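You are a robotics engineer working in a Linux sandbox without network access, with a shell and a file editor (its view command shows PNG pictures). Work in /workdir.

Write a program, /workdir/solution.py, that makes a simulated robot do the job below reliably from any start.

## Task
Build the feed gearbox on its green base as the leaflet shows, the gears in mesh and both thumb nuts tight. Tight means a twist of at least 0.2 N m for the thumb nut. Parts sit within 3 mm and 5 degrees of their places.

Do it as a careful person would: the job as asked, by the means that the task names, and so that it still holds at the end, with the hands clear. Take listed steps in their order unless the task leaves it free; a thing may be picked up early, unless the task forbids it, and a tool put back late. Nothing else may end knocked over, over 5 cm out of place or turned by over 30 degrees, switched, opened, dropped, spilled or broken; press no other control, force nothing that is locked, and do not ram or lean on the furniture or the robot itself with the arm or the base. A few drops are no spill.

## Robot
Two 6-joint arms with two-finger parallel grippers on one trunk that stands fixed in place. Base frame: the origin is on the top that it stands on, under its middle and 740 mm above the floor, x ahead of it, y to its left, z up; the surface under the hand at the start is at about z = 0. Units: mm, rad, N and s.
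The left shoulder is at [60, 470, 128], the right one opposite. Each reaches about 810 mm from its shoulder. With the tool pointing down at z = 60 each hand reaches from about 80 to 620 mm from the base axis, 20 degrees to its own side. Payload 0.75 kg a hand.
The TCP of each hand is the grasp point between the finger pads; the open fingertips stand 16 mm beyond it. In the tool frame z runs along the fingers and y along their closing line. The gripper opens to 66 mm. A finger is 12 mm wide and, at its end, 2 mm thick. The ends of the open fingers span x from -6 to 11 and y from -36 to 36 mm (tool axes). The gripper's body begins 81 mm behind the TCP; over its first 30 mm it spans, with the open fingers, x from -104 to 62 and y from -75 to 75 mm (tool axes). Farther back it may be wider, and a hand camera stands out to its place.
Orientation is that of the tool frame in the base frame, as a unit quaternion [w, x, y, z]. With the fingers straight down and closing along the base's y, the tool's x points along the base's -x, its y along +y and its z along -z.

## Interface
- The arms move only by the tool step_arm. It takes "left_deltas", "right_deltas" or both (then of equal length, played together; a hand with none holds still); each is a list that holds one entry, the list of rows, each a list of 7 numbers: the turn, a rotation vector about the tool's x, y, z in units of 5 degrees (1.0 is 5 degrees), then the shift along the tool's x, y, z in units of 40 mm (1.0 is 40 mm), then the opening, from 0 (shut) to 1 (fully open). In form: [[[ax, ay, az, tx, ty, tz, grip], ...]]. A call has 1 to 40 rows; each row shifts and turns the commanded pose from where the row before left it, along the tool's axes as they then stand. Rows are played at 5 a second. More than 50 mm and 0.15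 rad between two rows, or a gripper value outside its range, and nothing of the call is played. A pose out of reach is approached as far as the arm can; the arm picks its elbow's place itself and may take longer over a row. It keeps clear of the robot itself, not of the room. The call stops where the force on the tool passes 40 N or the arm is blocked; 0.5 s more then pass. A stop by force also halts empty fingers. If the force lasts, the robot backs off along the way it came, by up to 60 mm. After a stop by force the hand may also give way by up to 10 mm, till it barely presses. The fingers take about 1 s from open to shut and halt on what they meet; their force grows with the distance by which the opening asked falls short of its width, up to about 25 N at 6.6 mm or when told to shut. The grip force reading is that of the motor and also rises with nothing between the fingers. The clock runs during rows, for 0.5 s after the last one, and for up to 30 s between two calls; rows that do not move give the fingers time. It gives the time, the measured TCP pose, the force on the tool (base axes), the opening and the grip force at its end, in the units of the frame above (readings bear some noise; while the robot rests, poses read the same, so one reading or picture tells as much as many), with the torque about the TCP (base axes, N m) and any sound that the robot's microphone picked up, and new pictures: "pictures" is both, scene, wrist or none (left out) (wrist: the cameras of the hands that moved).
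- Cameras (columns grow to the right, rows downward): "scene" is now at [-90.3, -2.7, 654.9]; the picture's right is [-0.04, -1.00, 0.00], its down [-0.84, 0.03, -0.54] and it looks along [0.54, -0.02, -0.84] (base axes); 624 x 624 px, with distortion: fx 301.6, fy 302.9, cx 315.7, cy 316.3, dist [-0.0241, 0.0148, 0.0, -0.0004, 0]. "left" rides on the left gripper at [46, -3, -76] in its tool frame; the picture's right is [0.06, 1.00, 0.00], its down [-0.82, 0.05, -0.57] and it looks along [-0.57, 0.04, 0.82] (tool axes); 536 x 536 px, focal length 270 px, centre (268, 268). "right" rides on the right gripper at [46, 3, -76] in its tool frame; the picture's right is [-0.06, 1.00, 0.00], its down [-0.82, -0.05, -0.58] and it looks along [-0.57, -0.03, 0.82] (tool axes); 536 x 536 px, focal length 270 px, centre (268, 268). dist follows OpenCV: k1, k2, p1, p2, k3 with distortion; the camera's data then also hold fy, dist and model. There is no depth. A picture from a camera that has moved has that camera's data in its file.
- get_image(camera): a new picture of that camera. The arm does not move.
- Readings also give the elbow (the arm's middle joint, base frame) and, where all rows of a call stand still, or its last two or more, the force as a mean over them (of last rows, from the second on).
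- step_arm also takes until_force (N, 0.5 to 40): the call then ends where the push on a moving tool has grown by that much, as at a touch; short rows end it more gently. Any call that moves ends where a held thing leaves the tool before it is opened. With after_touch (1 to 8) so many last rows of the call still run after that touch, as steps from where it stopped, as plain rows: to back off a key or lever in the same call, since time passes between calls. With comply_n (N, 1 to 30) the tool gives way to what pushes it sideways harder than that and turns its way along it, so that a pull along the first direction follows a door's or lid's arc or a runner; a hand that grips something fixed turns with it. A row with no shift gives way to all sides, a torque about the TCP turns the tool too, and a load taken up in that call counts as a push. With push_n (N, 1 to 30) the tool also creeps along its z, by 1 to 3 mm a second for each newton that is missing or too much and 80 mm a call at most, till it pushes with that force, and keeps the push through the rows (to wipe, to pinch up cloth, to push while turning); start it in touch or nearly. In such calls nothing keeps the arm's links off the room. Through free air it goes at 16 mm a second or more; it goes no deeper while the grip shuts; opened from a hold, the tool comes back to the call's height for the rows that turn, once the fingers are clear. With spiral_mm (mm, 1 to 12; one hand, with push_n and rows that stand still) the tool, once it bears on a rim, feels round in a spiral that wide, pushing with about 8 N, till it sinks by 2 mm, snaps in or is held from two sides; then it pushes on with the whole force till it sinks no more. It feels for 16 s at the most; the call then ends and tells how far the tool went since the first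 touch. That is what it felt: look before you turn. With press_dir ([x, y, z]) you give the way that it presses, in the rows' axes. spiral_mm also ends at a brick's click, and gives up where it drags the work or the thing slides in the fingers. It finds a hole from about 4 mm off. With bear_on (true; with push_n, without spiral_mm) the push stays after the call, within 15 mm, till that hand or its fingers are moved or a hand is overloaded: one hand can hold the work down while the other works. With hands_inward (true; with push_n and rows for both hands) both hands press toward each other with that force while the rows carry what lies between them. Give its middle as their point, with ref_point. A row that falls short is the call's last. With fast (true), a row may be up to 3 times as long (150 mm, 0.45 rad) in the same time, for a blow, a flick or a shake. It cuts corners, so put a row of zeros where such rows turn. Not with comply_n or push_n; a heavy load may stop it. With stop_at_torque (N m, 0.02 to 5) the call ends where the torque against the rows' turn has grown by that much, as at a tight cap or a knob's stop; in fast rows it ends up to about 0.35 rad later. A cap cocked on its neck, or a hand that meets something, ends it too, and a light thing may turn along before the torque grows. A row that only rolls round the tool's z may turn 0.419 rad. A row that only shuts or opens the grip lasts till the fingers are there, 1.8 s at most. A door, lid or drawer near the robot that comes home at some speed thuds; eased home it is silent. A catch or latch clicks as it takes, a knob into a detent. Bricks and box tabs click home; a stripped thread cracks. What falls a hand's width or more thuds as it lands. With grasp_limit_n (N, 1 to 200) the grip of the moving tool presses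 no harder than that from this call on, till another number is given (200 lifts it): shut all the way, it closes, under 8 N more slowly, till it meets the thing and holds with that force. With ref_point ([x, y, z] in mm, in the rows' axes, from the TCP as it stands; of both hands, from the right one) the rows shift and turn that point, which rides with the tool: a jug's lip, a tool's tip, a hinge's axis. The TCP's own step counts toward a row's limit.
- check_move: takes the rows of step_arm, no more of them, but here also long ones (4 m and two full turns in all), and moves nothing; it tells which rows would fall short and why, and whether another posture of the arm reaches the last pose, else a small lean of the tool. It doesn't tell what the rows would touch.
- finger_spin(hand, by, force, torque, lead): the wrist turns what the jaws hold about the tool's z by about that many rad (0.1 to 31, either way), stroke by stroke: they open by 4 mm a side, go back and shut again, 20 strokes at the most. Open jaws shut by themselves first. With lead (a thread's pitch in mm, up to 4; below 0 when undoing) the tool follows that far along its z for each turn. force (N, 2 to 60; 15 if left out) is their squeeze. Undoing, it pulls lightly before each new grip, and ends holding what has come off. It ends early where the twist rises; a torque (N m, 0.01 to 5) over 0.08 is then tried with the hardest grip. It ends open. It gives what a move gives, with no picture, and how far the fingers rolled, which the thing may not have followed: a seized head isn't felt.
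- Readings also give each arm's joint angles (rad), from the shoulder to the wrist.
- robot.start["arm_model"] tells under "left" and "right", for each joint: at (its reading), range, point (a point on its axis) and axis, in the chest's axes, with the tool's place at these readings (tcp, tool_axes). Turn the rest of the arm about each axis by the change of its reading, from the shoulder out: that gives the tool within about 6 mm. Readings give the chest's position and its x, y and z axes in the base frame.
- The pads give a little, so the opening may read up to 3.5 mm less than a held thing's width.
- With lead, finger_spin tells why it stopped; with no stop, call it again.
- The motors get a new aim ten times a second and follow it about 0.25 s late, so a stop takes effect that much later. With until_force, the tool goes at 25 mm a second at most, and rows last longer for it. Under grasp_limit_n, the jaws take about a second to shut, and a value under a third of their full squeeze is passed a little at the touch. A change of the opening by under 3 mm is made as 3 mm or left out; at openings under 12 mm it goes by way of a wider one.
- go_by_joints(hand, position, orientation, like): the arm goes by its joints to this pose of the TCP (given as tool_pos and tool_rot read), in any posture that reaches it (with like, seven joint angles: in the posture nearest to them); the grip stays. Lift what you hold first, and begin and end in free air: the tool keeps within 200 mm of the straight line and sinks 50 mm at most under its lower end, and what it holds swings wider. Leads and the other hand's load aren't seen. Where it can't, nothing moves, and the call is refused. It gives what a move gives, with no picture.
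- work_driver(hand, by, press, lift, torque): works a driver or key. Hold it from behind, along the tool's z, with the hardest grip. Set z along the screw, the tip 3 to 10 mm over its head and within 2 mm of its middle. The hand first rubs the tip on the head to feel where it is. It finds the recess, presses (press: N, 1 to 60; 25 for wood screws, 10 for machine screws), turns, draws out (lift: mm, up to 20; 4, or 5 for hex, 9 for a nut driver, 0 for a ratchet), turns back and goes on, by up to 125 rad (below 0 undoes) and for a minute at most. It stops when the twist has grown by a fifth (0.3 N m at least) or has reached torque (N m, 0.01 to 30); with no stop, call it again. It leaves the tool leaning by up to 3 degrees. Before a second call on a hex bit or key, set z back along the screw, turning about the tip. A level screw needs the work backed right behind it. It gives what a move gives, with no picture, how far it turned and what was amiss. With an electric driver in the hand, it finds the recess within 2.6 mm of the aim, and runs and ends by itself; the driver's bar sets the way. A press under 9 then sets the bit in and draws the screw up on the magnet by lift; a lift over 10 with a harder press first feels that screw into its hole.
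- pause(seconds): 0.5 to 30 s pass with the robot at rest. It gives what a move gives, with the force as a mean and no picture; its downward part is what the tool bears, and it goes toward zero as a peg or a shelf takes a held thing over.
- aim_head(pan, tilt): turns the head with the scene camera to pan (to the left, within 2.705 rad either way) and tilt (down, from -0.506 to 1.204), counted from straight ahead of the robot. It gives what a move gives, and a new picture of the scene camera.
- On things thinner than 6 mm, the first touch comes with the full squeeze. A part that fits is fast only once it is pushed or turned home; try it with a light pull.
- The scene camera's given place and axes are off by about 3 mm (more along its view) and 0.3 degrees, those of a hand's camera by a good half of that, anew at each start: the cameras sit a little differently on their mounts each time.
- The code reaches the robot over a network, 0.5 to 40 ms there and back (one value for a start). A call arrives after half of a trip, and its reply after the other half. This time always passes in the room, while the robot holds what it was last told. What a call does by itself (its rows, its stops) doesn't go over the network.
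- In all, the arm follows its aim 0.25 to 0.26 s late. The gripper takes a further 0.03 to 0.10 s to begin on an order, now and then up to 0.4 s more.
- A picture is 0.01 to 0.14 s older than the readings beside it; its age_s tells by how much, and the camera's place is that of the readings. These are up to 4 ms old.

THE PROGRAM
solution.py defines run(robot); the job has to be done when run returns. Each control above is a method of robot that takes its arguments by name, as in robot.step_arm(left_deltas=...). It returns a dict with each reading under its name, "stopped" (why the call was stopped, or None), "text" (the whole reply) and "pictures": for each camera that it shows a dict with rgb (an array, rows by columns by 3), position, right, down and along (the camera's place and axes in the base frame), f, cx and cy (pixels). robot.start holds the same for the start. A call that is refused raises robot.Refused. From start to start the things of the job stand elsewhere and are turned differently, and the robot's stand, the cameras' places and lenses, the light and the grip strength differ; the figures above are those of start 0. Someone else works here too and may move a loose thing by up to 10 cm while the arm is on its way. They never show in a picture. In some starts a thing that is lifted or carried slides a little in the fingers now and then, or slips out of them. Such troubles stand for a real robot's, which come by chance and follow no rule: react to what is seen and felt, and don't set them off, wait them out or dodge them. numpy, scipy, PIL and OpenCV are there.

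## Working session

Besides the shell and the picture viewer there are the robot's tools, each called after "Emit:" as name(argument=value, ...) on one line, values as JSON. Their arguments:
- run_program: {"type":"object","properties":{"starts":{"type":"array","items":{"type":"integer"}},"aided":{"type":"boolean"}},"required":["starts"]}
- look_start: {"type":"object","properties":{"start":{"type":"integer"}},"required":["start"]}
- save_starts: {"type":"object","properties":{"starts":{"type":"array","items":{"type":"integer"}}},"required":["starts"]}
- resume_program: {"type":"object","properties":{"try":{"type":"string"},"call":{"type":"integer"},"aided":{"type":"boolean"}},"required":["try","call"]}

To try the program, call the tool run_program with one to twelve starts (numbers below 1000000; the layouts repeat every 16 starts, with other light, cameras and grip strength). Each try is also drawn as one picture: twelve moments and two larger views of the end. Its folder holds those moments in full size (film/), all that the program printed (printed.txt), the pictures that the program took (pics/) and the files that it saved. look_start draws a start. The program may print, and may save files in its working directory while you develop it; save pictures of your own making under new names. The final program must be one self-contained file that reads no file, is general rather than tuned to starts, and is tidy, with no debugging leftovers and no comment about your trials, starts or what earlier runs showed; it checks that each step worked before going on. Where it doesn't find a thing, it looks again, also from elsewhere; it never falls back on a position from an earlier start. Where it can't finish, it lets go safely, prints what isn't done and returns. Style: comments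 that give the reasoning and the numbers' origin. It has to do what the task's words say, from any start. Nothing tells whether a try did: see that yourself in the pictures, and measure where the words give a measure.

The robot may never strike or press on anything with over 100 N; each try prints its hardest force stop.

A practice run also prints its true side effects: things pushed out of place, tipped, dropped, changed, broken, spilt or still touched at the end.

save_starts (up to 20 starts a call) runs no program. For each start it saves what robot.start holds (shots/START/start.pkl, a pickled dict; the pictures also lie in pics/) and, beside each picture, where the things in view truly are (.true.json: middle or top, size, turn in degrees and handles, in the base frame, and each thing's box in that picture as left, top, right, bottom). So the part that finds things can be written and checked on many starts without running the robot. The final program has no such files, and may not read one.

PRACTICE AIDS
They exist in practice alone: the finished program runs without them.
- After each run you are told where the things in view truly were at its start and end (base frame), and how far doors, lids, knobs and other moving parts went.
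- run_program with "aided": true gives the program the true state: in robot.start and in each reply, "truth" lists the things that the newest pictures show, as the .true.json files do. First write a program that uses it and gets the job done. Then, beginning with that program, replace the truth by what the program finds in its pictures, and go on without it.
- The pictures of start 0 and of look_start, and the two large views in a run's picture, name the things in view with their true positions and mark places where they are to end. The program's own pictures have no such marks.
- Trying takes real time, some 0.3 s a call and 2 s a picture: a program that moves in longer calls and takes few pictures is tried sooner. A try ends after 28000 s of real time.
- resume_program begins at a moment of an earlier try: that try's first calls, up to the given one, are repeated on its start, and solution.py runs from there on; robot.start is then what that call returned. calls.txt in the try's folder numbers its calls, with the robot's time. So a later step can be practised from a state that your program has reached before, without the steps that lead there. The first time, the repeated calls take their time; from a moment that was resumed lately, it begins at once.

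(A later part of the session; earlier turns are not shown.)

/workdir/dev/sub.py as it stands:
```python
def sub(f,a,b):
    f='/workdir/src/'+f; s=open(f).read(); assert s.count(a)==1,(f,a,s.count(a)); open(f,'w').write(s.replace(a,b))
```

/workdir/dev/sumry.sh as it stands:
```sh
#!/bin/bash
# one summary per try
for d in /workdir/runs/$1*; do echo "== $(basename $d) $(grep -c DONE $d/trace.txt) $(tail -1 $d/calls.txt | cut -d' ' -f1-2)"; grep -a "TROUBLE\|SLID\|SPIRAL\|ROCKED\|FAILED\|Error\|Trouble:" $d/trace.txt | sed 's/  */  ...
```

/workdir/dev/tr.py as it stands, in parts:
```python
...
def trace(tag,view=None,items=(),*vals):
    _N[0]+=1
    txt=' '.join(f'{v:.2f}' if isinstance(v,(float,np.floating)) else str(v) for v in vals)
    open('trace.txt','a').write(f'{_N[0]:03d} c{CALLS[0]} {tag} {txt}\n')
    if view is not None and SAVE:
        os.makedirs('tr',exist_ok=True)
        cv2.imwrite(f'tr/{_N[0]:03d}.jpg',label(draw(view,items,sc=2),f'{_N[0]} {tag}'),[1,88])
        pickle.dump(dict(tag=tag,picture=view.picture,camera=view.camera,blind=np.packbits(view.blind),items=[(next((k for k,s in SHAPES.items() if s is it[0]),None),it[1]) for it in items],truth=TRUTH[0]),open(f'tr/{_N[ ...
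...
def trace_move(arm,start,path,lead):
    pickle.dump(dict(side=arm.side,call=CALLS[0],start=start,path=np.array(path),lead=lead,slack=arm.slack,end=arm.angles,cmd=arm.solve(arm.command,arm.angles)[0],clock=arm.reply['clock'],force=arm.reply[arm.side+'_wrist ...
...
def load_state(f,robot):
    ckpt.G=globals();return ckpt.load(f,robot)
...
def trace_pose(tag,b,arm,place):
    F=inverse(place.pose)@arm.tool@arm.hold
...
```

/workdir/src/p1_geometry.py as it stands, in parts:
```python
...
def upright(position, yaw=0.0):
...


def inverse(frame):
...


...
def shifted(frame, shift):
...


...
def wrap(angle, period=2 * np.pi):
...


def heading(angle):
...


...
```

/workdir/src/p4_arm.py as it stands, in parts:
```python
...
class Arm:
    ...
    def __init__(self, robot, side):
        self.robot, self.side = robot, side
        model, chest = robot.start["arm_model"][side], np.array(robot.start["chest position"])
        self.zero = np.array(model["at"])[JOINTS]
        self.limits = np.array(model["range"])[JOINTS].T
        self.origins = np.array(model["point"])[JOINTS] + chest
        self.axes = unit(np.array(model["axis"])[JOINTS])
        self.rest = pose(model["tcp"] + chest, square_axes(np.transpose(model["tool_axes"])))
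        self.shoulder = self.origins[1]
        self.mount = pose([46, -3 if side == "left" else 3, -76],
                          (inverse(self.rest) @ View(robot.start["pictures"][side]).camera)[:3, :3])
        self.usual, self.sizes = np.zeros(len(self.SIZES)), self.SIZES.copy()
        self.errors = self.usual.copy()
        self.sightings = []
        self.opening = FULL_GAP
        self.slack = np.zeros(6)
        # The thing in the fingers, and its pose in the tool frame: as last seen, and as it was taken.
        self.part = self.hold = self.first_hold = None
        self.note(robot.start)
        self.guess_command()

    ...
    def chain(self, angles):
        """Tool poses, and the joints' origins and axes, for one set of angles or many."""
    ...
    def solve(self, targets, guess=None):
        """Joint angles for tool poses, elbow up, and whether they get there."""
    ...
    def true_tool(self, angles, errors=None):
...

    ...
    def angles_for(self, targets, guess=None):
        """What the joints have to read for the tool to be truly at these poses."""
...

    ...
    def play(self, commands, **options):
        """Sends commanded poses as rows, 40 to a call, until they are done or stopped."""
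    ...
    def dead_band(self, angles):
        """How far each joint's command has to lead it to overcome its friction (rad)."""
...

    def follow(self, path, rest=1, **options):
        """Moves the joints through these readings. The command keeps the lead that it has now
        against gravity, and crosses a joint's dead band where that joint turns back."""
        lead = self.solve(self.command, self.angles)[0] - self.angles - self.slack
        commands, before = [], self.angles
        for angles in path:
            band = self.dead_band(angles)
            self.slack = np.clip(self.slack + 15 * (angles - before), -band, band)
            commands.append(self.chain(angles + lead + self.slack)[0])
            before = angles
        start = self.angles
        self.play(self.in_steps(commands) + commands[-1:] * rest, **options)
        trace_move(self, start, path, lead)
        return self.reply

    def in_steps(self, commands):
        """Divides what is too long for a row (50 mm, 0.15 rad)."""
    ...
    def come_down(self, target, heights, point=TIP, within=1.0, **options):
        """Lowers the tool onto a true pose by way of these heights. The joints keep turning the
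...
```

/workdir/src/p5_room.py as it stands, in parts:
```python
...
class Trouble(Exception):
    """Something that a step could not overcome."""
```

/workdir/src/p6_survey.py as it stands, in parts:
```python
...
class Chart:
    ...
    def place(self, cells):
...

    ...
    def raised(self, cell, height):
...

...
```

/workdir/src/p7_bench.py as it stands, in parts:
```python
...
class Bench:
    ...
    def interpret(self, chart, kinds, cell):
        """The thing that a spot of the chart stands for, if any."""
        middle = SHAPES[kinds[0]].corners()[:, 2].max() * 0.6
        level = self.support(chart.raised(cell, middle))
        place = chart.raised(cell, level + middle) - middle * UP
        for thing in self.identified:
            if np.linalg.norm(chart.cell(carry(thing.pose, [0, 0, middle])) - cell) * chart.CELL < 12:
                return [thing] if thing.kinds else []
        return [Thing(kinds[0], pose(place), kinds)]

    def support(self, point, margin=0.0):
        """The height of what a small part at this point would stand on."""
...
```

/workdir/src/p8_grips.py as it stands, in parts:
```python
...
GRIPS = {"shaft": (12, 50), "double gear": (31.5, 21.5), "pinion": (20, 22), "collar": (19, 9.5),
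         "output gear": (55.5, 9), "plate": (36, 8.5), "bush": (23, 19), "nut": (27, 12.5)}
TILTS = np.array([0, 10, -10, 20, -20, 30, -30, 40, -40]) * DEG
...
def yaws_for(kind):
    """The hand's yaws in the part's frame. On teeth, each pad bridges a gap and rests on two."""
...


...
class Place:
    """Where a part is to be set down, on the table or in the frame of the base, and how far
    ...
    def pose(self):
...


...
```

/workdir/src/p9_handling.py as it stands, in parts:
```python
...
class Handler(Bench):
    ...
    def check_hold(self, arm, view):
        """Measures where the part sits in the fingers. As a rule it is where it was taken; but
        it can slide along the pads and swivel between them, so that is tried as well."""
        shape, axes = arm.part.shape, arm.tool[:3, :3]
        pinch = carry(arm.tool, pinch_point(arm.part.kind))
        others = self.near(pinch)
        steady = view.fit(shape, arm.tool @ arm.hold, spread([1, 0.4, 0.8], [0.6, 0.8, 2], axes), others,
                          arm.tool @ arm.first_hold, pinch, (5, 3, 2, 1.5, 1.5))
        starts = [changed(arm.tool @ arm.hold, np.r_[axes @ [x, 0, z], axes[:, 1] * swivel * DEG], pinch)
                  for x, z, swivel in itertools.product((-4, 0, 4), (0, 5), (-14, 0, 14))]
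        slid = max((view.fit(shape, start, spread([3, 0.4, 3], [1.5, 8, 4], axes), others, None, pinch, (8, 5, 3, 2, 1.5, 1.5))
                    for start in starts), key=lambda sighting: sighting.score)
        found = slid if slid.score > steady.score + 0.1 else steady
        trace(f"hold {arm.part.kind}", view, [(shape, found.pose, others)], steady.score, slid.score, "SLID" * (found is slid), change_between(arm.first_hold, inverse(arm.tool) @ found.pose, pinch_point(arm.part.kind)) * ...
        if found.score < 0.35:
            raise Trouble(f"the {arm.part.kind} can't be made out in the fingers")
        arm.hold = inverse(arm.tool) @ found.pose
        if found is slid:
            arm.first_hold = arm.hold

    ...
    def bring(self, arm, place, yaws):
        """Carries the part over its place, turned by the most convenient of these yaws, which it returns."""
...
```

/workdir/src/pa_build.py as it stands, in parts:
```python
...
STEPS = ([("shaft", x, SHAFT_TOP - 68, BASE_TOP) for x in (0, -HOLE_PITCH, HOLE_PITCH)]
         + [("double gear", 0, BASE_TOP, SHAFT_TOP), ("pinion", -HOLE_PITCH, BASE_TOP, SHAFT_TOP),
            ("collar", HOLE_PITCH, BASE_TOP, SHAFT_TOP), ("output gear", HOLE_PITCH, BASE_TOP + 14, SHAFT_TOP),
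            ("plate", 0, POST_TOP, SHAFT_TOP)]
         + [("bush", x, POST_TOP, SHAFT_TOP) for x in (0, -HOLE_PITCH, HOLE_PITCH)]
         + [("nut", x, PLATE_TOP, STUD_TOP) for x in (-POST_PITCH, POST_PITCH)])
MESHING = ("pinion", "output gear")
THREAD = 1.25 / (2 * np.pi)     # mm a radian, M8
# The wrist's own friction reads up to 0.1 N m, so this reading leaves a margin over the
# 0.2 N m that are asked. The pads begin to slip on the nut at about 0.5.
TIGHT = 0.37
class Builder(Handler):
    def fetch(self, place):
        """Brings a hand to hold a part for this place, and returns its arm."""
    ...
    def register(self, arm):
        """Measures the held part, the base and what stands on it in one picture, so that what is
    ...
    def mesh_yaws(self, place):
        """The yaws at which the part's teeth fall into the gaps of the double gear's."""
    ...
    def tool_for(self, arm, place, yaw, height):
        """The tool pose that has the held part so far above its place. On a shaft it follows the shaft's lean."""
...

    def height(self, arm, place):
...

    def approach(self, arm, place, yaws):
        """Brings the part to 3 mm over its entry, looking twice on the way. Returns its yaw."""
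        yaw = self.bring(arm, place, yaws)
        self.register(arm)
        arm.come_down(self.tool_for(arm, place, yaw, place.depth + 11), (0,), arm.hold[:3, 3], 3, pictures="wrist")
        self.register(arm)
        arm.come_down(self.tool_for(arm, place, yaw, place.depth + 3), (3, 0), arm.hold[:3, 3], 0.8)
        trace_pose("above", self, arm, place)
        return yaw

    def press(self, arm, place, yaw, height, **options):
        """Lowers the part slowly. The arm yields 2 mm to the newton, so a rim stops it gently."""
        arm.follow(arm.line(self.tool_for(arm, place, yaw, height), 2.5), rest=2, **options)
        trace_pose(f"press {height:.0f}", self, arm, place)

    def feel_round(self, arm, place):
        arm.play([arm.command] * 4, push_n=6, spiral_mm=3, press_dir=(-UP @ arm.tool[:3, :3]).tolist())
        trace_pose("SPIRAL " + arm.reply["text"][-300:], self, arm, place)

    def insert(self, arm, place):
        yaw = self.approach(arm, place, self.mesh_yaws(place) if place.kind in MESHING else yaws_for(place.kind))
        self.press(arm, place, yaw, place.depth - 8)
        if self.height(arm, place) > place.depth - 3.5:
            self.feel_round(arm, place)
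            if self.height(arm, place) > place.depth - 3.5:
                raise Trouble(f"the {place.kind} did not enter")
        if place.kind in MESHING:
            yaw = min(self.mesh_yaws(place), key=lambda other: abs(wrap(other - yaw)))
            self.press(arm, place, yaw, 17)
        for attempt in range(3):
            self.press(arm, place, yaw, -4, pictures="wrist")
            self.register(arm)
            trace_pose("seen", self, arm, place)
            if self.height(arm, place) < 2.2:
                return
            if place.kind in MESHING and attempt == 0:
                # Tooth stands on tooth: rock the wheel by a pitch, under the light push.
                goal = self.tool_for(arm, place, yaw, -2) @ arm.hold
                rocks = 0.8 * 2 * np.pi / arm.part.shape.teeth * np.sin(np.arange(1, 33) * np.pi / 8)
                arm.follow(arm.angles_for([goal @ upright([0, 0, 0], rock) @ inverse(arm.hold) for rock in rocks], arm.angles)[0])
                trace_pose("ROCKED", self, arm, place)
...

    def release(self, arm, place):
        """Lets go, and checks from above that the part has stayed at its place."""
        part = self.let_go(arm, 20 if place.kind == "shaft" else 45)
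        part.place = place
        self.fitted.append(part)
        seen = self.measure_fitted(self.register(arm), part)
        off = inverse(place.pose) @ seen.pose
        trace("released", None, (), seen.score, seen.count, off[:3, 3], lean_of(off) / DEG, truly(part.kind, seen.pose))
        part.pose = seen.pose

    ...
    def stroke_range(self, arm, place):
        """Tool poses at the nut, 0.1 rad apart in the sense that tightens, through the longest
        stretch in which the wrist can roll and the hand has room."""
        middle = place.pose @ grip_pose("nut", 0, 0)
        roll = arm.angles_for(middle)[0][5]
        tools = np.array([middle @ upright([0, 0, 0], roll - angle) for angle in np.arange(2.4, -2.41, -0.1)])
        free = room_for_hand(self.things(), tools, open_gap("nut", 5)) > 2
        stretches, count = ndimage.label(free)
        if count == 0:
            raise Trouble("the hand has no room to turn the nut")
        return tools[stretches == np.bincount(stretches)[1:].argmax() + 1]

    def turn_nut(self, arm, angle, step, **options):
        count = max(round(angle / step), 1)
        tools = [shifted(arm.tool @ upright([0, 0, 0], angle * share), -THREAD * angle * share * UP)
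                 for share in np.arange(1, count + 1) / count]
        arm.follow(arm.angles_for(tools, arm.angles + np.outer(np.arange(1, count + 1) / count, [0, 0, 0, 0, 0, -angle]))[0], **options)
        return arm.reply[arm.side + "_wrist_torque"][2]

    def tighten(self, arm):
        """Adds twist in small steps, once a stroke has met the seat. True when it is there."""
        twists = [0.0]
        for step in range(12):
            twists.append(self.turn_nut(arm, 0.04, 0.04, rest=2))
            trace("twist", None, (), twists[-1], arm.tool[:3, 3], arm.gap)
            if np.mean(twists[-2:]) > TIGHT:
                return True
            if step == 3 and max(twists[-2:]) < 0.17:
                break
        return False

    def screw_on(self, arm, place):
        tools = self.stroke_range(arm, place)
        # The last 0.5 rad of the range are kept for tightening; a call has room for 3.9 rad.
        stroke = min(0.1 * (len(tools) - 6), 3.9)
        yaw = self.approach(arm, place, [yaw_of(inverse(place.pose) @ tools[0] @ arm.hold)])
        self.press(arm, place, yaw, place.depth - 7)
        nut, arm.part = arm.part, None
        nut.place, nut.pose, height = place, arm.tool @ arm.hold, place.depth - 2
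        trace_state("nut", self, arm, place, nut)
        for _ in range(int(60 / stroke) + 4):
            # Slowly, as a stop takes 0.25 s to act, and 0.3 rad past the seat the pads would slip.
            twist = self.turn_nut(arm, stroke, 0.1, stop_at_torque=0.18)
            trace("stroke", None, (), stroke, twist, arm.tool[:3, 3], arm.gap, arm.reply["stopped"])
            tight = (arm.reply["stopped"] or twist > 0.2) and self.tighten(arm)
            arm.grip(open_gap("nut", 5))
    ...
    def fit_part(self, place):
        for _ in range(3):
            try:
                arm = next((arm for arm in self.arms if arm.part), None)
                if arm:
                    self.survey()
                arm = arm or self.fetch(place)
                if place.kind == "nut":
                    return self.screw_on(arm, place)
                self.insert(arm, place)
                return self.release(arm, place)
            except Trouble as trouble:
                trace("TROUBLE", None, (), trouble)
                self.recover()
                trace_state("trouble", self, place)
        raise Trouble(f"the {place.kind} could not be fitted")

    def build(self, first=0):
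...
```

```bash
cd /workdir; cat > /tmp/e1.py <<'E'
exec(open('/workdir/dev/sub.py').read())
sub('p4_arm.py','''        self.shoulder = self.origins[1]
''','''        self.shoulder = self.origins[1]
        # What a radian of turn about the tool's z does to the joints: the arms are mirror images.
        self.roll = np.r_[np.zeros(5), np.sign(self.axes[5] @ self.rest[:3, 2])]
''')
sub('p4_arm.py','''        self.slack = np.zeros(6)
''','''        self.slack = self.lead = self.aim = np.zeros(6)
''')
sub('p4_arm.py','''    def follow(self, path, rest=1, **options):
        """Moves the joints through these readings. The command keeps the lead that it has now
        against gravity, and crosses a joint's dead band where that joint turns back."""
        lead = self.solve(self.command, self.angles)[0] - self.angles - self.slack
        commands, before = [], self.angles
        for angles in path:
            band = self.dead_band(angles)
            self.slack = np.clip(self.slack + 15 * (angles - before), -band, band)
            commands.append(self.chain(angles + lead + self.slack)[0])
            before = angles
        start = self.angles
        self.play(self.in_steps(commands) + commands[-1:] * rest, **options)
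        trace_move(self, start, path, lead)
        return self.reply
''','''    def settle(self):
        """Takes the present readings as the aim, and what the command leads them by as the sag."""
        self.aim = self.angles
        self.lead = self.solve(self.command, self.angles)[0] - self.angles - self.slack

    def follow(self, path, rest=1, touching=False, **options):
        """Moves the joints through these readings. The command keeps its lead against gravity,
        and crosses a joint's dead band where that joint turns back. A hand that is touching
        something goes on from its last aim, so that its push does not build up from call to call."""
        if not touching:
            self.settle()
        commands = []
        for angles in path:
            band = self.dead_band(angles)
            self.slack = np.clip(self.slack + 15 * (angles - self.aim), -band, band)
            commands.append(self.chain(angles + self.lead + self.slack)[0])
            self.aim = angles
        return self.play(self.in_steps(commands) + commands[-1:] * rest, **options)
''')
sub('p7_bench.py','level = self.support(chart.raised(cell, middle))','level = self.support(chart.raised(cell, middle + 5), 8)')
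sub('p9_handling.py','slid.score > steady.score + 0.1','slid.score > steady.score + 0.035')
sub('p8_grips.py','"bush": (23, 19)','"bush": (23, 17.5)')
s=open('/workdir/src/pa_build.py').read()
a=s.index('    def approach(');b=s.index('    def release(')
s=s[:a]+'''    def approach(self, arm, place, yaws):
        """Brings the part to 3 mm over its entry, looking twice on the way. Returns its yaw."""
        yaw = self.bring(arm, place, yaws)
        self.register(arm)
        arm.come_down(self.tool_for(arm, place, yaw, place.depth + 11), (0,), arm.hold[:3, 3], 3, pictures="wrist")
        self.register(arm)
        arm.come_down(self.tool_for(arm, place, yaw, place.depth + 3), (3, 0), arm.hold[:3, 3], 0.8)
        arm.settle()
        trace_pose("above", self, arm, place)
        return yaw

    def sink(self, arm, place, yaw, height, radius=0.0, rock=0.0, **options):
        """Aims the part at a height, and returns where it gets to. The arm yields 2 mm to the
        newton, so a rim stops it gently. A chamfer catches it from 1.5 mm off; to catch it from
        farther, it circles on the way with this radius, and a wheel rocks by this angle."""
        top = (inverse(place.pose) @ arm.true_tool(arm.aim) @ arm.hold)[2, 3]
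        rows = 36 if radius else int(abs(top - height) / 2.5) + 1
        tools = []
        for share in np.arange(1, rows + 1) / rows:
            swell = min(1, 8 * share, 8 * (1 - share))
            tool = self.tool_for(arm, place, yaw + swell * rock * np.sin(6 * np.pi * share), top + share * (height - top))
            tools.append(shifted(tool, swell * radius * heading(9 * np.pi * share)))
        arm.follow(arm.angles_for(tools, arm.aim)[0], rest=2, touching=True, **options)
        trace_pose(f"sink {height:.0f} r{radius}", self, arm, place)
        return self.height(arm, place)

    def enter(self, arm, place, yaws):
        """Starts the part on its shaft or in its hole, and returns its yaw."""
        for radius in (1.3, 2.0, 2.8, 2.0):
            yaw = self.approach(arm, place, yaws)
            if self.sink(arm, place, yaw, place.depth - 7, radius) < place.depth - 3.5:
                return yaw
            trace("MISSED")
            self.sink(arm, place, yaw, place.depth + 15)
        raise Trouble(f"the {place.kind} did not enter")

    def seat(self, arm, place, yaw):
        """Takes a part that has entered down to its seat. It is never drawn off again, as it
        could bind and bring the shaft with it."""
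        ledge = LEDGES.get(place.kind)
        if ledge and self.height(arm, place) > ledge - 3.5:
            pitch = 2 * np.pi / arm.part.shape.teeth if place.kind in MESHING else 0.0
            if pitch:
                yaw = min(self.mesh_yaws(place), key=lambda other: abs(wrap(other - yaw)))
            for radius, rock in [(1.0, 0.15), (1.5, 0.7), (2.5, 0.7)]:
                self.sink(arm, place, yaw, ledge + 2)
                if self.sink(arm, place, yaw, ledge - 7, radius, rock * pitch) < ledge - 3.5:
                    break
                trace("LEDGE")
            else:
                return
        while self.height(arm, place) > 14:
            aim = max(self.height(arm, place) - 15, 4)
            if self.sink(arm, place, yaw, aim) > aim + 6 and self.sink(arm, place, yaw, aim, 1.5) > aim + 6:
                trace("JAMMED")
                return
        if self.sink(arm, place, yaw, -4) > 3.5:
            trace("HIGH")
            self.sink(arm, place, yaw, -5, 1.3)

'''+s[b:]
s=s.replace('''MESHING = ("pinion", "output gear")
''','''MESHING = ("pinion", "output gear")
# Heights over its seat at which a part meets a second edge: teeth, the studs or the plate's holes.
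LEDGES = {"pinion": 12, "output gear": 12, "plate": STUD_TOP - POST_TOP - 3, "bush": 10}
''')
s=s.replace('''        roll = arm.angles_for(middle)[0][5]
        tools = np.array([middle @ upright([0, 0, 0], roll - angle) for angle in np.arange(2.4, -2.41, -0.1)])''','''        rolled = arm.angles_for(middle)[0] @ arm.roll
        tools = np.array([middle @ upright([0, 0, 0], angle - rolled) for angle in np.arange(-2.4, 2.41, 0.1)])''')
s=s.replace("[0, 0, 0, 0, 0, -angle]","angle * arm.roll")
s=s.replace("        self.press(arm, place, yaw, place.depth - 7)\n","        self.sink(arm, place, yaw, place.depth - 7, 1.0)\n")
s=s.replace("for step in range(12):","for step in range(20):")
s=s.replace('''                self.insert(arm, place)
''','''                yaws = self.mesh_yaws(place) if place.kind in MESHING else yaws_for(place.kind)
                self.seat(arm, place, self.enter(arm, place, yaws))
''')
open('/workdir/src/pa_build.py','w').write(s)
E
python3 /tmp/e1.py; cat runs/018_start4/calls.txt | sed -n '163,167p' | cut -c1-120; ls runs/018_start4/ck
cat > solution.py <<'E'
for f in('lib','aid','tr'): exec(open(f'/workdir/dev/{f}.py').read())
def run(robot):
    robot=Spy(robot);CALLS[0]=164
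    b,=load_state('/workdir/runs/018_start4/ck/164_step8.pkl',robot)
    for a in b.arms: a.roll=np.r_[np.zeros(5), np.sign(a.axes[5] @ a.rest[:3, 2])]
    kind,x,z,entry=STEPS[8];place=Place(kind, pose([x, 0, z]), b.base, entry - z)
    arm=b.fetch(place);orig=b.tool_for
    for radius in (1.3,2.0):
      for off in (2,3):
        for k in range(6):
            o=off*heading(k*np.pi/3)
            b.tool_for=lambda *a:shifted(orig(*a),o)
            yaw=b.approach(arm,place,yaws_for(kind))
            h=b.sink(arm,place,yaw,place.depth-7,radius)
            trace('RES',None,(),radius,off,k,h-place.depth)
            b.sink(arm,place,yaw,place.depth+15)
E
```

```text
163 352.8 s step_arm
164 354.8 s step_arm
165 358.1 s step_arm
166 359.1 s aim_head
167 363.4 s step_arm
019_step0.pkl
034_step1.pkl
051_step2.pkl
070_step3.pkl
088_step4.pkl
109_step5.pkl
126_step6.pkl
148_step7.pkl
164_step8.pkl
180_trouble.pkl
185_trouble.pkl
188_trouble.pkl
```

Emit:
resume_program(try="runs/018_start4", call=164, aided=true)

```text
start 4: the program ran to its end; ended at 763 s after 163 calls; force stops 0; side effects: gb bush2 is still touched; picture: runs/019_start4/film.png
truly, at the start (base frame, mm): gear shaft middle [320.0, 406.0, 38.0], turned -70.0 degrees; flanged bush middle [260.0, 384.0, 30.0], turned -70.0 degrees; gear shaft middle [339.0, 353.0, 38.0], turned -70.0 degrees; flanged bush middle [279.0, 331.0, 30.0], turned -70.0 degrees; gear shaft middle [358.0, 300.0, 38.0], turned -70.0 degrees; flanged bush middle [298.0, 279.0, 30.0], turned -70.0 degrees; small pinion middle [193.0, -246.0, 23.0], turned -95.0 degrees; double gear middle [407.0, -164.0, 13.0], turned 145.0 degrees; spacer collar middle [94.0, -102.0, 7.0], turned 20.0 degrees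; output gear middle [393.0, -307.0, 6.0], turned -23.0 degrees; bearing plate middle [383.0, 56.0, 25.0], turned -95.0 degrees; thumb nut middle [274.0, -234.0, 19.0], turned 122.0 degrees; thumb nut middle [186.0, -169.0, 19.0], turned -155.0 degrees; gear board middle [260.0, -150.0, 5.0], turned -90.0 degrees; plate rest middle [383.0, 56.0, 10.0], turned -95.0 degrees; gearbox base middle [230.0, 100.0, 35.0], turned -90.0 degrees
truly, at the end (base frame, mm): gear shaft middle [230.0, 60.0, 40.0], turned -120.0 degrees; flanged bush middle [258.0, 384.0, 30.0], turned -70.0 degrees; gear shaft middle [230.0, 140.0, 40.0], turned -105.0 degrees; flanged bush middle [278.0, 332.0, 30.0], turned -70.0 degrees; gear shaft middle [230.0, 100.0, 40.0], turned -118.0 degrees; flanged bush middle [230.0, 99.0, 97.0], turned -90.0 degrees; small pinion middle [230.0, 141.0, 35.0], turned -53.0 degrees; double gear middle [230.0, 100.0, 35.0], turned 167.0 degrees; output gear middle [230.0, 60.0, 42.0], turned 21.0 degrees; bearing plate middle [230.0, 100.0, 54.0], turned -90.0 degrees; thumb nut middle [274.0, -234.0, 19.0], turned 122.0 degrees; thumb nut middle [186.0, -169.0, 19.0], turned -155.0 degrees; gearbox base middle [230.0, 100.0, 35.0], turned -90.0 degrees; plate rest middle [383.0, 56.0, 10.0], turned -95.0 degrees; gear board middle [260.0, -150.0, 5.0], turned -90.0 degrees; shaft board middle [308.0, 343.0, 10.0], turned -70.0 degrees
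```

```bash
cd /workdir; cat > /tmp/res.py <<'E'
import re,sys,glob
for d in sorted(glob.glob(f'/workdir/runs/{sys.argv[1]}*')):
  L=[re.sub(' +',' ',l.strip()) for l in open(d+'/trace.txt')]
  for i,l in enumerate(L):
    if ' RES ' in l:
        h=[x for x in L[:i] if ' hold ' in x][-1]
        print(l[l.find('RES'):],'|',L[i-2][L[i-2].find('above')+5:L[i-2].find(']')+1],L[i-1][L[i-1].find('['):],'|',h[h.find('hold')+9:h.find('hold')+24],h[h.find('T['):])
E
python3 /tmp/res.py 019
```

```text
RES 1.30 2 0 -7.15 |  [-0.27 2.02 27.34] [ 0.68 0.53 17.45] 0.24 [-1.6 2.9 1. ] |  0.74 0.77 [-0. T[2, -3, -1] tilt 1
RES 1.30 2 1 -6.27 |  [-2.09 0.9 26.98] [ 0.26 1.01 18.33] 0.09 [-2.6 3.1 0. ] |  0.75 0.79 SLID T[2, -3, -1] tilt 0
RES 1.30 2 2 -6.54 |  [-2.24 -0.79 28.63] [-1.43 0.34 18.06] 0.24 [-1.8 3.4 -1.5] |  0.78 0.77 [ 0. T[2, -4, -2] tilt 2
RES 1.30 2 3 -6.23 |  [-0.89 -2.31 27.83] [-0.27 -1.5 18.37] 0.24 [-1.3 2.5 0.3] |  0.77 0.78 [ 0. T[2, -3, -2] tilt 2
RES 1.30 2 4 0.75 |  [ 1.27 -1.43 27.84] [ 4.84 0.49 25.35] 1.34 [-0.9 5.5 8.3] |  0.78 0.79 [ 0. T[3, -4, -2] tilt 2
RES 1.30 2 5 -6.00 |  [ 2.06 1.18 26.69] [ 2.04 -0.17 18.6 ] 0.07 [-1.6 3.7 1. ] |  0.75 0.74 [ 0. T[2, -3, -2] tilt 2
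RES 1.30 3 0 -0.21 |  [ 0.93 2.25 27.06] [ 2.91 4.45 24.39] 0.94 [-2.6 5.5 6.9] |  0.74 0.75 [ 0. T[2, -3, -1] tilt 2
RES 1.30 3 1 -0.39 |  [-2.61 0.92 27.41] [-0.33 3.7 24.21] 1.22 [-1.7 5. 6.4] |  0.71 0.72 [-0. T[2, -3, 0] tilt 3
RES 1.30 3 2 -4.43 |  [-2.46 -1.86 27.58] [ 0.07 -0.4 20.17] 0.61 [-1.7 3.7 -0.3] |  0.72 0.72 [-0. T[2, -2, 0] tilt 3
RES 1.30 3 3 0.19 |  [-1.21 -3.45 26.53] [ 2.7 -1.53 24.79] 1.29 [-1.5 4.4 6.4] |  0.75 0.74 [-0. T[2, -3, 0] tilt 3
RES 1.30 3 4 0.18 |  [ 1.95 -2.08 27.54] [ 5.19 -0.27 24.78] 1.01 [-2.6 6.1 5.8] |  0.72 0.72 [-0. T[3, -3, 0] tilt 3
RES 1.30 3 5 -4.50 |  [ 2.91 1.42 26.89] [ 2.58 1.22 20.1 ] 0.34 [-2.9 4.5 1.5] |  0.74 0.75 [-0. T[2, -3, 0] tilt 3
RES 2.00 2 0 -6.50 |  [-0.17 1.74 26.56] [ 0.8 1.61 18.1 ] 0.27 [-3.5 4.6 0. ] |  0.68 0.70 [-0. T[2, -2, 0] tilt 5
RES 2.00 2 1 -6.13 |  [-1.74 1.42 28.07] [-0.05 0.87 18.47] 0.21 [-1.7 3.8 0. ] |  0.70 0.72 [-0. T[1, -3, 0] tilt 5
RES 2.00 2 2 -4.74 |  [-2.67 -1.64 27.5 ] [-0.46 0.33 19.86] 0.46 [-1.7 2.8 0.9] |  0.71 0.73 [-0. T[2, -2, 0] tilt 5
RES 2.00 2 3 -6.82 |  [-1.26 -2.94 27.3 ] [-0.24 0.4 17.78] 0.33 [-3. 4.5 -0.9] |  0.73 0.74 [-0. T[2, -2, 0] tilt 4
RES 2.00 2 4 -7.69 |  [ 1. -1.27 28.68] [ 0.1 0.03 16.91] 0.33 [-3.1 5.6 -1.7] |  0.73 0.74 [-0. T[2, -3, 0] tilt 4
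RES 2.00 2 5 -6.81 |  [ 0.82 1.08 27.54] [ 1.61 0.87 17.79] 0.27 [-2.2 3.2 0. ] |  0.73 0.73 [-0. T[2, -3, 0] tilt 3
RES 2.00 3 0 -7.52 |  [ 0.24 3.24 28.15] [ 0.92 1.74 17.08] 0.33 [-2.7 3.3 0.4] |  0.73 0.72 [-0. T[2, -3, -1] tilt 4
RES 2.00 3 1 -4.46 |  [-3.4 1.93 26.44] [-0.37 1.41 20.14] 0.43 [-2.8 3. 0.1] |  0.74 0.73 [-0. T[2, -3, 0] tilt 4
RES 2.00 3 2 0.48 |  [-3.03 -1.13 27.11] [-1.18 1.91 25.08] 1.18 [-2.5 5.6 7.5] |  0.76 0.76 [-0. T[2, -3, -1] tilt 4
RES 2.00 3 3 0.23 |  [-0.62 -4.13 26.95] [ 2.79 -2.64 24.83] 0.95 [-1.3 4. 5.1] |  0.73 0.74 [-0. T[2, -3, -1] tilt 3
RES 2.00 3 4 -6.61 |  [ 2.3 -1.23 26.94] [ 1.81 -0.59 17.99] 0.17 [-0.2 2.3 0.8] |  0.74 0.74 [-0. T[1, -3, -1] tilt 4
RES 2.00 3 5 -1.82 |  [ 2.48 -0.02 26.79] [ 5.16 2.8 22.78] 1.04 [-2.4 5.2 6.7] |  0.72 0.72 [-0. T[1, -3, -1] tilt 3
```

```bash
cd /workdir; sed -i 's/for radius in (1.3, 2.0, 2.8, 2.0):/for radius in (1.6, 2.0, 2.8, 2.2):/' src/pa_build.py; cat > dev/full.py <<'E'
for f in('lib','aid','tr'): exec(open(f'/workdir/dev/{f}.py').read())
def run(robot):
    robot=Spy(robot);b=Builder(robot)
    try: b.build()
    except Exception:
        import traceback;trace('EXC',None,(),traceback.format_exc()[-700:])
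E
cp dev/full.py solution.py; sed -i 's/SPIRAL\\|ROCKED/MISSED\\|LEDGE\\|JAMMED\\|HIGH/' dev/sumry.sh
```

```text
(no output)
```

Emit:
run_program(starts=[5,9,10,11,12,13,14,15], aided=true)

```text
start 5: the program ran to its end; ended at 923 s after 335 calls; force stops 0; side effects: none; picture: runs/020_start5/film.png
truly, at the start (base frame, mm): gear shaft middle [288.0, 329.0, 38.0], turned -84.0 degrees; flanged bush middle [224.0, 323.0, 30.0], turned -84.0 degrees; gear shaft middle [293.0, 274.0, 38.0], turned -84.0 degrees; flanged bush middle [229.0, 268.0, 30.0], turned -84.0 degrees; gear shaft middle [298.0, 218.0, 38.0], turned -84.0 degrees; flanged bush middle [235.0, 212.0, 30.0], turned -84.0 degrees; small pinion middle [374.0, 204.0, 13.0], turned -109.0 degrees; double gear middle [72.0, -327.0, 13.0], turned -11.0 degrees; spacer collar middle [330.0, -269.0, 17.0], turned 139.0 degrees; output gear middle [75.0, -113.0, 6.0], turned 44.0 degrees; bearing plate middle [377.0, -6.0, 25.0], turned -90.0 degrees; thumb nut middle [448.0, -114.0, 9.0], turned -129.0 degrees; thumb nut middle [418.0, -292.0, 9.0], turned 136.0 degrees; plate rest middle [377.0, -6.0, 10.0], turned -90.0 degrees; gearbox base middle [230.0, 0.0, 35.0], turned -90.0 degrees; leaflet middle [584.0, -52.0, 133.0], turned -90.0 degrees
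truly, at the end (base frame, mm): gear shaft middle [230.0, -40.0, 40.0], turned -136.0 degrees; flanged bush middle [230.0, -40.0, 59.0], turned -120.0 degrees; gear shaft middle [230.0, 41.0, 40.0], turned -104.0 degrees; flanged bush middle [230.0, 40.0, 59.0], turned -89.0 degrees; gear shaft middle [230.0, 0.0, 40.0], turned -121.0 degrees; flanged bush middle [230.0, 0.0, 59.0], turned -90.0 degrees; small pinion middle [230.0, 40.0, 35.0], turned -129.0 degrees; double gear middle [230.0, 0.0, 35.0], turned -13.0 degrees; output gear middle [230.0, -40.0, 42.0], turned 76.0 degrees; bearing plate middle [230.0, 0.0, 54.0], turned -90.0 degrees; thumb nut middle [230.0, 92.0, 74.0], turned 67.0 degrees; thumb nut middle [230.0, -92.0, 68.0], turned -80.0 degrees; shaft board middle [261.0, 272.0, 10.0], turned -84.0 degrees; gear board middle [260.0, -250.0, 5.0], turned -90.0 degrees

start 9: the program ran to its end; ended at 266 s after 102 calls; force stops 0; side effects: gb pinion is still touched; picture: runs/020_start9/film.png
truly, at the start (base frame, mm): gear shaft middle [173.0, 337.0, 38.0], turned -91.0 degrees; flanged bush middle [109.0, 338.0, 30.0], turned -91.0 degrees; gear shaft middle [172.0, 281.0, 38.0], turned -91.0 degrees; flanged bush middle [108.0, 282.0, 30.0], turned -91.0 degrees; gear shaft middle [171.0, 225.0, 38.0], turned -91.0 degrees; flanged bush middle [107.0, 226.0, 30.0], turned -91.0 degrees; small pinion middle [391.0, -90.0, 13.0], turned -51.0 degrees; double gear middle [187.0, -130.0, 22.0], turned 139.0 degrees; spacer collar middle [436.0, -231.0, 7.0], turned -123.0 degrees; output gear middle [107.0, -261.0, 6.0], turned -5.0 degrees; bearing plate middle [359.0, 68.0, 25.0], turned -69.0 degrees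; thumb nut middle [168.0, -276.0, 9.0], turned 13.0 degrees; thumb nut middle [403.0, -154.0, 9.0], turned -46.0 degrees; plate rest middle [359.0, 68.0, 10.0], turned -69.0 degrees; gear board middle [269.0, -198.0, 5.0], turned -90.0 degrees; leaflet middle [596.0, 87.0, 133.0], turned -77.0 degrees
truly, at the end (base frame, mm): gear shaft middle [230.0, 10.0, 40.0], turned -120.0 degrees; flanged bush middle [108.0, 339.0, 30.0], turned -90.0 degrees; gear shaft middle [230.0, 90.0, 40.0], turned -90.0 degrees; flanged bush middle [108.0, 283.0, 30.0], turned -90.0 degrees; gear shaft middle [230.0, 50.0, 40.0], turned -91.0 degrees; flanged bush middle [108.0, 227.0, 30.0], turned -90.0 degrees; small pinion middle [285.0, -471.0, 201.0], turned -95.0 degrees; double gear middle [230.0, 50.0, 35.0], turned 141.0 degrees; spacer collar middle [436.0, -231.0, 7.0], turned -123.0 degrees; output gear middle [107.0, -261.0, 6.0], turned -5.0 degrees; bearing plate middle [359.0, 68.0, 25.0], turned -69.0 degrees; thumb nut middle [168.0, -276.0, 9.0], turned 13.0 degrees; thumb nut middle [403.0, -154.0, 9.0], turned -46.0 degrees; shaft board middle [140.0, 282.0, 10.0], turned -90.0 degrees; gear board middle [269.0, -198.0, 5.0], turned -90.0 degrees

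start 10: the program ran to its end; ended at 1211 s after 405 calls; force stops 0; side effects: none; picture: runs/020_start10/film.png
truly, at the start (base frame, mm): gear shaft middle [350.0, 284.0, 38.0], turned -77.0 degrees; flanged bush middle [288.0, 269.0, 30.0], turned -77.0 degrees; gear shaft middle [363.0, 229.0, 38.0], turned -77.0 degrees; flanged bush middle [301.0, 215.0, 30.0], turned -77.0 degrees; gear shaft middle [376.0, 175.0, 38.0], turned -77.0 degrees; flanged bush middle [313.0, 160.0, 30.0], turned -77.0 degrees; small pinion middle [91.0, -264.0, 13.0], turned 85.0 degrees; double gear middle [82.0, -169.0, 13.0], turned 78.0 degrees; spacer collar middle [96.0, -44.0, 7.0], turned 18.0 degrees; output gear middle [174.0, -341.0, 13.0], turned 134.0 degrees; bearing plate middle [375.0, -2.0, 25.0], turned -101.0 degrees; thumb nut middle [420.0, -249.0, 9.0], turned 145.0 degrees; thumb nut middle [460.0, -387.0, 9.0], turned -153.0 degrees; plate rest middle [375.0, -2.0, 10.0], turned -101.0 degrees; gearbox base middle [230.0, 0.0, 35.0], turned -90.0 degrees; shaft board middle [332.0, 222.0, 10.0], turned -77.0 degrees
truly, at the end (base frame, mm): gear shaft middle [230.0, -41.0, 40.0], turned -128.0 degrees; flanged bush middle [230.0, -42.0, 59.0], turned -104.0 degrees; gear shaft middle [232.0, 39.0, 40.0], turned -115.0 degrees; flanged bush middle [232.0, 39.0, 59.0], turned -110.0 degrees; gear shaft middle [231.0, -1.0, 40.0], turned -106.0 degrees; flanged bush middle [231.0, -1.0, 59.0], turned -91.0 degrees; small pinion middle [232.0, 39.0, 35.0], turned 81.0 degrees; double gear middle [231.0, -1.0, 35.0], turned 38.0 degrees; output gear middle [230.0, -42.0, 42.0], turned 171.0 degrees; bearing plate middle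 [231.0, -1.0, 54.0], turned -91.0 degrees; thumb nut middle [233.0, 91.0, 68.0], turned -156.0 degrees; thumb nut middle [229.0, -93.0, 68.0], turned 4.0 degrees; gear board middle [260.0, -250.0, 5.0], turned -90.0 degrees; shaft board middle [331.0, 222.0, 10.0], turned -77.0 degrees

start 11: the program ran to its end; ended at 1232 s after 431 calls; force stops 0; side effects: none; picture: runs/020_start11/film.png
truly, at the start (base frame, mm): gear shaft middle [280.0, 317.0, 38.0], turned -103.0 degrees; flanged bush middle [217.0, 332.0, 30.0], turned -103.0 degrees; gear shaft middle [267.0, 263.0, 38.0], turned -103.0 degrees; flanged bush middle [205.0, 277.0, 30.0], turned -103.0 degrees; gear shaft middle [254.0, 208.0, 38.0], turned -103.0 degrees; flanged bush middle [192.0, 223.0, 30.0], turned -103.0 degrees; small pinion middle [377.0, -232.0, 13.0], turned 33.0 degrees; double gear middle [51.0, -224.0, 13.0], turned -12.0 degrees; spacer collar middle [35.0, -154.0, 7.0], turned 130.0 degrees; output gear middle [250.0, -275.0, 16.0], turned -99.0 degrees; bearing plate middle [346.0, -6.0, 25.0], turned -83.0 degrees; thumb nut middle [427.0, -317.0, 9.0], turned 115.0 degrees; thumb nut middle [247.0, -414.0, 9.0], turned 48.0 degrees; gear board middle [260.0, -250.0, 5.0], turned -90.0 degrees; gearbox base middle [230.0, 0.0, 35.0], turned -90.0 degrees; plate rest middle [346.0, -6.0, 10.0], turned -83.0 degrees
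truly, at the end (base frame, mm): gear shaft middle [230.0, -41.0, 40.0], turned -162.0 degrees; flanged bush middle [230.0, 40.0, 59.0], turned -136.0 degrees; gear shaft middle [230.0, 40.0, 40.0], turned -139.0 degrees; flanged bush middle [230.0, -41.0, 59.0], turned -147.0 degrees; gear shaft middle [230.0, 0.0, 40.0], turned -131.0 degrees; flanged bush middle [230.0, -1.0, 59.0], turned -120.0 degrees; small pinion middle [230.0, 40.0, 35.0], turned 81.0 degrees; double gear middle [230.0, 0.0, 35.0], turned -42.0 degrees; output gear middle [230.0, -41.0, 42.0], turned -74.0 degrees; bearing plate middle [230.0, -1.0, 54.0], turned -90.0 degrees; thumb nut middle [230.0, 92.0, 68.0], turned 177.0 degrees; thumb nut middle [230.0, -92.0, 68.0], turned -136.0 degrees; shaft board middle [235.0, 271.0, 10.0], turned -103.0 degrees; gear board middle [260.0, -250.0, 5.0], turned -90.0 degrees

start 12: the program ran to its end; ended at 1177 s after 415 calls; force stops 0; side effects: none; picture: runs/020_start12/film.png
truly, at the start (base frame, mm): gear shaft middle [271.0, 335.0, 38.0], turned -67.0 degrees; flanged bush middle [212.0, 310.0, 30.0], turned -67.0 degrees; gear shaft middle [293.0, 284.0, 38.0], turned -67.0 degrees; flanged bush middle [234.0, 259.0, 30.0], turned -67.0 degrees; gear shaft middle [315.0, 232.0, 38.0], turned -67.0 degrees; flanged bush middle [256.0, 207.0, 30.0], turned -67.0 degrees; small pinion middle [384.0, -117.0, 13.0], turned -108.0 degrees; double gear middle [265.0, -391.0, 19.0], turned 25.0 degrees; spacer collar middle [279.0, -271.0, 17.0], turned 84.0 degrees; output gear middle [83.0, -306.0, 6.0], turned 106.0 degrees; bearing plate middle [355.0, 38.0, 25.0], turned -116.0 degrees; thumb nut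 middle [439.0, -257.0, 9.0], turned 140.0 degrees; thumb nut middle [283.0, -193.0, 19.0], turned -51.0 degrees; plate rest middle [355.0, 38.0, 10.0], turned -116.0 degrees; gear board middle [316.0, -278.0, 5.0], turned -103.0 degrees; gearbox base middle [230.0, 0.0, 35.0], turned -90.0 degrees
truly, at the end (base frame, mm): gear shaft middle [230.0, -40.0, 40.0], turned -104.0 degrees; flanged bush middle [230.0, -40.0, 59.0], turned -89.0 degrees; gear shaft middle [230.0, 40.0, 40.0], turned -104.0 degrees; flanged bush middle [230.0, 40.0, 59.0], turned -30.0 degrees; gear shaft middle [230.0, 0.0, 40.0], turned -116.0 degrees; flanged bush middle [230.0, 0.0, 59.0], turned -134.0 degrees; small pinion middle [230.0, 40.0, 35.0], turned -71.0 degrees; double gear middle [230.0, 0.0, 35.0], turned 37.0 degrees; output gear middle [230.0, -40.0, 42.0], turned 91.0 degrees; bearing plate middle [230.0, 0.0, 54.0], turned -90.0 degrees; thumb nut middle [230.0, -92.0, 68.0], turned -60.0 degrees; thumb nut middle [230.0, 92.0, 68.0], turned -8.0 degrees; gear board middle [316.0, -278.0, 5.0], turned -104.0 degrees; shaft board middle [263.0, 273.0, 10.0], turned -66.0 degrees

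start 13: the program ran to its end; ended at 1471 s after 557 calls; force stops 0; side effects: none; picture: runs/020_start13/film.png
truly, at the start (base frame, mm): gear shaft middle [304.0, 386.0, 38.0], turned -89.0 degrees; flanged bush middle [240.0, 385.0, 30.0], turned -89.0 degrees; gear shaft middle [305.0, 330.0, 38.0], turned -89.0 degrees; flanged bush middle [241.0, 329.0, 30.0], turned -89.0 degrees; gear shaft middle [306.0, 274.0, 38.0], turned -89.0 degrees; flanged bush middle [242.0, 273.0, 30.0], turned -89.0 degrees; small pinion middle [401.0, -69.0, 13.0], turned -35.0 degrees; double gear middle [406.0, -211.0, 13.0], turned -22.0 degrees; spacer collar middle [25.0, -230.0, 7.0], turned 92.0 degrees; output gear middle [120.0, -113.0, 6.0], turned -58.0 degrees; bearing plate middle [379.0, 109.0, 25.0], turned -79.0 degrees; thumb nut middle [266.0, -237.0, 19.0], turned -62.0 degrees; thumb nut middle [137.0, -317.0, 9.0], turned 114.0 degrees; gear board middle [270.0, -133.0, 5.0], turned -92.0 degrees; plate rest middle [379.0, 109.0, 10.0], turned -79.0 degrees; gearbox base middle [230.0, 100.0, 35.0], turned -90.0 degrees
truly, at the end (base frame, mm): gear shaft middle [230.0, 60.0, 40.0], turned -135.0 degrees; flanged bush middle [230.0, 60.0, 59.0], turned -134.0 degrees; gear shaft middle [231.0, 141.0, 40.0], turned -119.0 degrees; flanged bush middle [231.0, 140.0, 59.0], turned -120.0 degrees; gear shaft middle [230.0, 100.0, 40.0], turned -120.0 degrees; flanged bush middle [230.0, 100.0, 59.0], turned -91.0 degrees; small pinion middle [231.0, 140.0, 35.0], turned -52.0 degrees; double gear middle [230.0, 100.0, 35.0], turned 13.0 degrees; output gear middle [230.0, 60.0, 42.0], turned -64.0 degrees; bearing plate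 middle [230.0, 100.0, 54.0], turned -91.0 degrees; thumb nut middle [231.0, 192.0, 68.0], turned -29.0 degrees; thumb nut middle [229.0, 8.0, 68.0], turned -102.0 degrees; shaft board middle [272.0, 330.0, 10.0], turned -89.0 degrees; gear board middle [270.0, -133.0, 5.0], turned -92.0 degrees; gearbox base middle [230.0, 100.0, 35.0], turned -91.0 degrees; plate rest middle [379.0, 109.0, 10.0], turned -79.0 degrees

start 14: the program ran to its end; ended at 1245 s after 447 calls; force stops 0; side effects: none; picture: runs/020_start14/film.png
truly, at the start (base frame, mm): gear shaft middle [202.0, 223.0, 38.0], turned -94.0 degrees; flanged bush middle [138.0, 226.0, 30.0], turned -94.0 degrees; gear shaft middle [198.0, 167.0, 38.0], turned -94.0 degrees; flanged bush middle [134.0, 171.0, 30.0], turned -94.0 degrees; gear shaft middle [195.0, 111.0, 38.0], turned -94.0 degrees; flanged bush middle [131.0, 115.0, 30.0], turned -94.0 degrees; small pinion middle [473.0, -302.0, 13.0], turned -167.0 degrees; double gear middle [315.0, -353.0, 23.0], turned 49.0 degrees; spacer collar middle [375.0, -266.0, 7.0], turned -129.0 degrees; output gear middle [10.0, -169.0, 6.0], turned -125.0 degrees; bearing plate middle [352.0, -63.0, 25.0], turned -112.0 degrees; thumb nut middle [193.0, -474.0, 9.0], turned 73.0 degrees; thumb nut middle [387.0, -326.0, 9.0], turned 178.0 degrees; plate rest middle [352.0, -63.0, 10.0], turned -112.0 degrees; leaflet middle [573.0, -12.0, 133.0], turned -103.0 degrees; gear board middle [260.0, -350.0, 5.0], turned -90.0 degrees
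truly, at the end (base frame, mm): gear shaft middle [230.0, -140.0, 40.0], turned -104.0 degrees; flanged bush middle [230.0, -140.0, 59.0], turned 45.0 degrees; gear shaft middle [230.0, -59.0, 40.0], turned -106.0 degrees; flanged bush middle [230.0, -59.0, 59.0], turned 47.0 degrees; gear shaft middle [230.0, -100.0, 40.0], turned -111.0 degrees; flanged bush middle [230.0, -100.0, 59.0], turned -104.0 degrees; small pinion middle [230.0, -60.0, 35.0], turned -93.0 degrees; double gear middle [230.0, -100.0, 35.0], turned 90.0 degrees; output gear middle [230.0, -140.0, 42.0], turned -173.0 degrees; bearing plate middle [230.0, -100.0, 54.0], turned -90.0 degrees; thumb nut middle [230.0, -192.0, 68.0], turned -87.0 degrees; thumb nut middle [230.0, -8.0, 68.0], turned -15.0 degrees; gear board middle [259.0, -352.0, 5.0], turned -89.0 degrees; shaft board middle [166.0, 169.0, 10.0], turned -93.0 degrees; gearbox base middle [230.0, -100.0, 35.0], turned -90.0 degrees

start 15: the program ran to its end; ended at 1177 s after 410 calls; force stops 0; side effects: none; picture: runs/020_start15/film.png
truly, at the start (base frame, mm): gear shaft middle [322.0, 316.0, 38.0], turned -121.0 degrees; flanged bush middle [267.0, 349.0, 30.0], turned -121.0 degrees; gear shaft middle [293.0, 268.0, 38.0], turned -121.0 degrees; flanged bush middle [238.0, 301.0, 30.0], turned -121.0 degrees; gear shaft middle [264.0, 220.0, 38.0], turned -121.0 degrees; flanged bush middle [209.0, 253.0, 30.0], turned -121.0 degrees; small pinion middle [367.0, 73.0, 13.0], turned -164.0 degrees; double gear middle [322.0, -144.0, 13.0], turned -171.0 degrees; spacer collar middle [236.0, -395.0, 7.0], turned -151.0 degrees; output gear middle [276.0, -258.0, 6.0], turned 160.0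 degrees; bearing plate middle [285.0, 41.0, 25.0], turned -91.0 degrees; thumb nut middle [179.0, -195.0, 19.0], turned 95.0 degrees; thumb nut middle [109.0, -140.0, 19.0], turned -8.0 degrees; leaflet middle [527.0, 29.0, 133.0], turned -86.0 degrees; plate rest middle [285.0, 41.0, 10.0], turned -91.0 degrees; gearbox base middle [180.0, 50.0, 35.0], turned -90.0 degrees
truly, at the end (base frame, mm): gear shaft middle [180.0, 9.0, 40.0], turned -174.0 degrees; flanged bush middle [180.0, 9.0, 59.0], turned 165.0 degrees; gear shaft middle [181.0, 90.0, 40.0], turned -157.0 degrees; flanged bush middle [181.0, 90.0, 59.0], turned -151.0 degrees; gear shaft middle [181.0, 50.0, 40.0], turned -154.0 degrees; flanged bush middle [180.0, 50.0, 59.0], turned 164.0 degrees; small pinion middle [181.0, 90.0, 35.0], turned -178.0 degrees; double gear middle [181.0, 50.0, 35.0], turned -168.0 degrees; output gear middle [180.0, 9.0, 42.0], turned -160.0 degrees; bearing plate middle [180.0, 50.0, 54.0], turned -90.0 degrees; thumb nut middle [180.0, -42.0, 68.0], turned -134.0 degrees; thumb nut middle [181.0, 142.0, 68.0], turned -39.0 degrees; shaft board middle [265.0, 285.0, 10.0], turned -121.0 degrees; gear board middle [128.0, -219.0, 5.0], turned -92.0 degrees
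```

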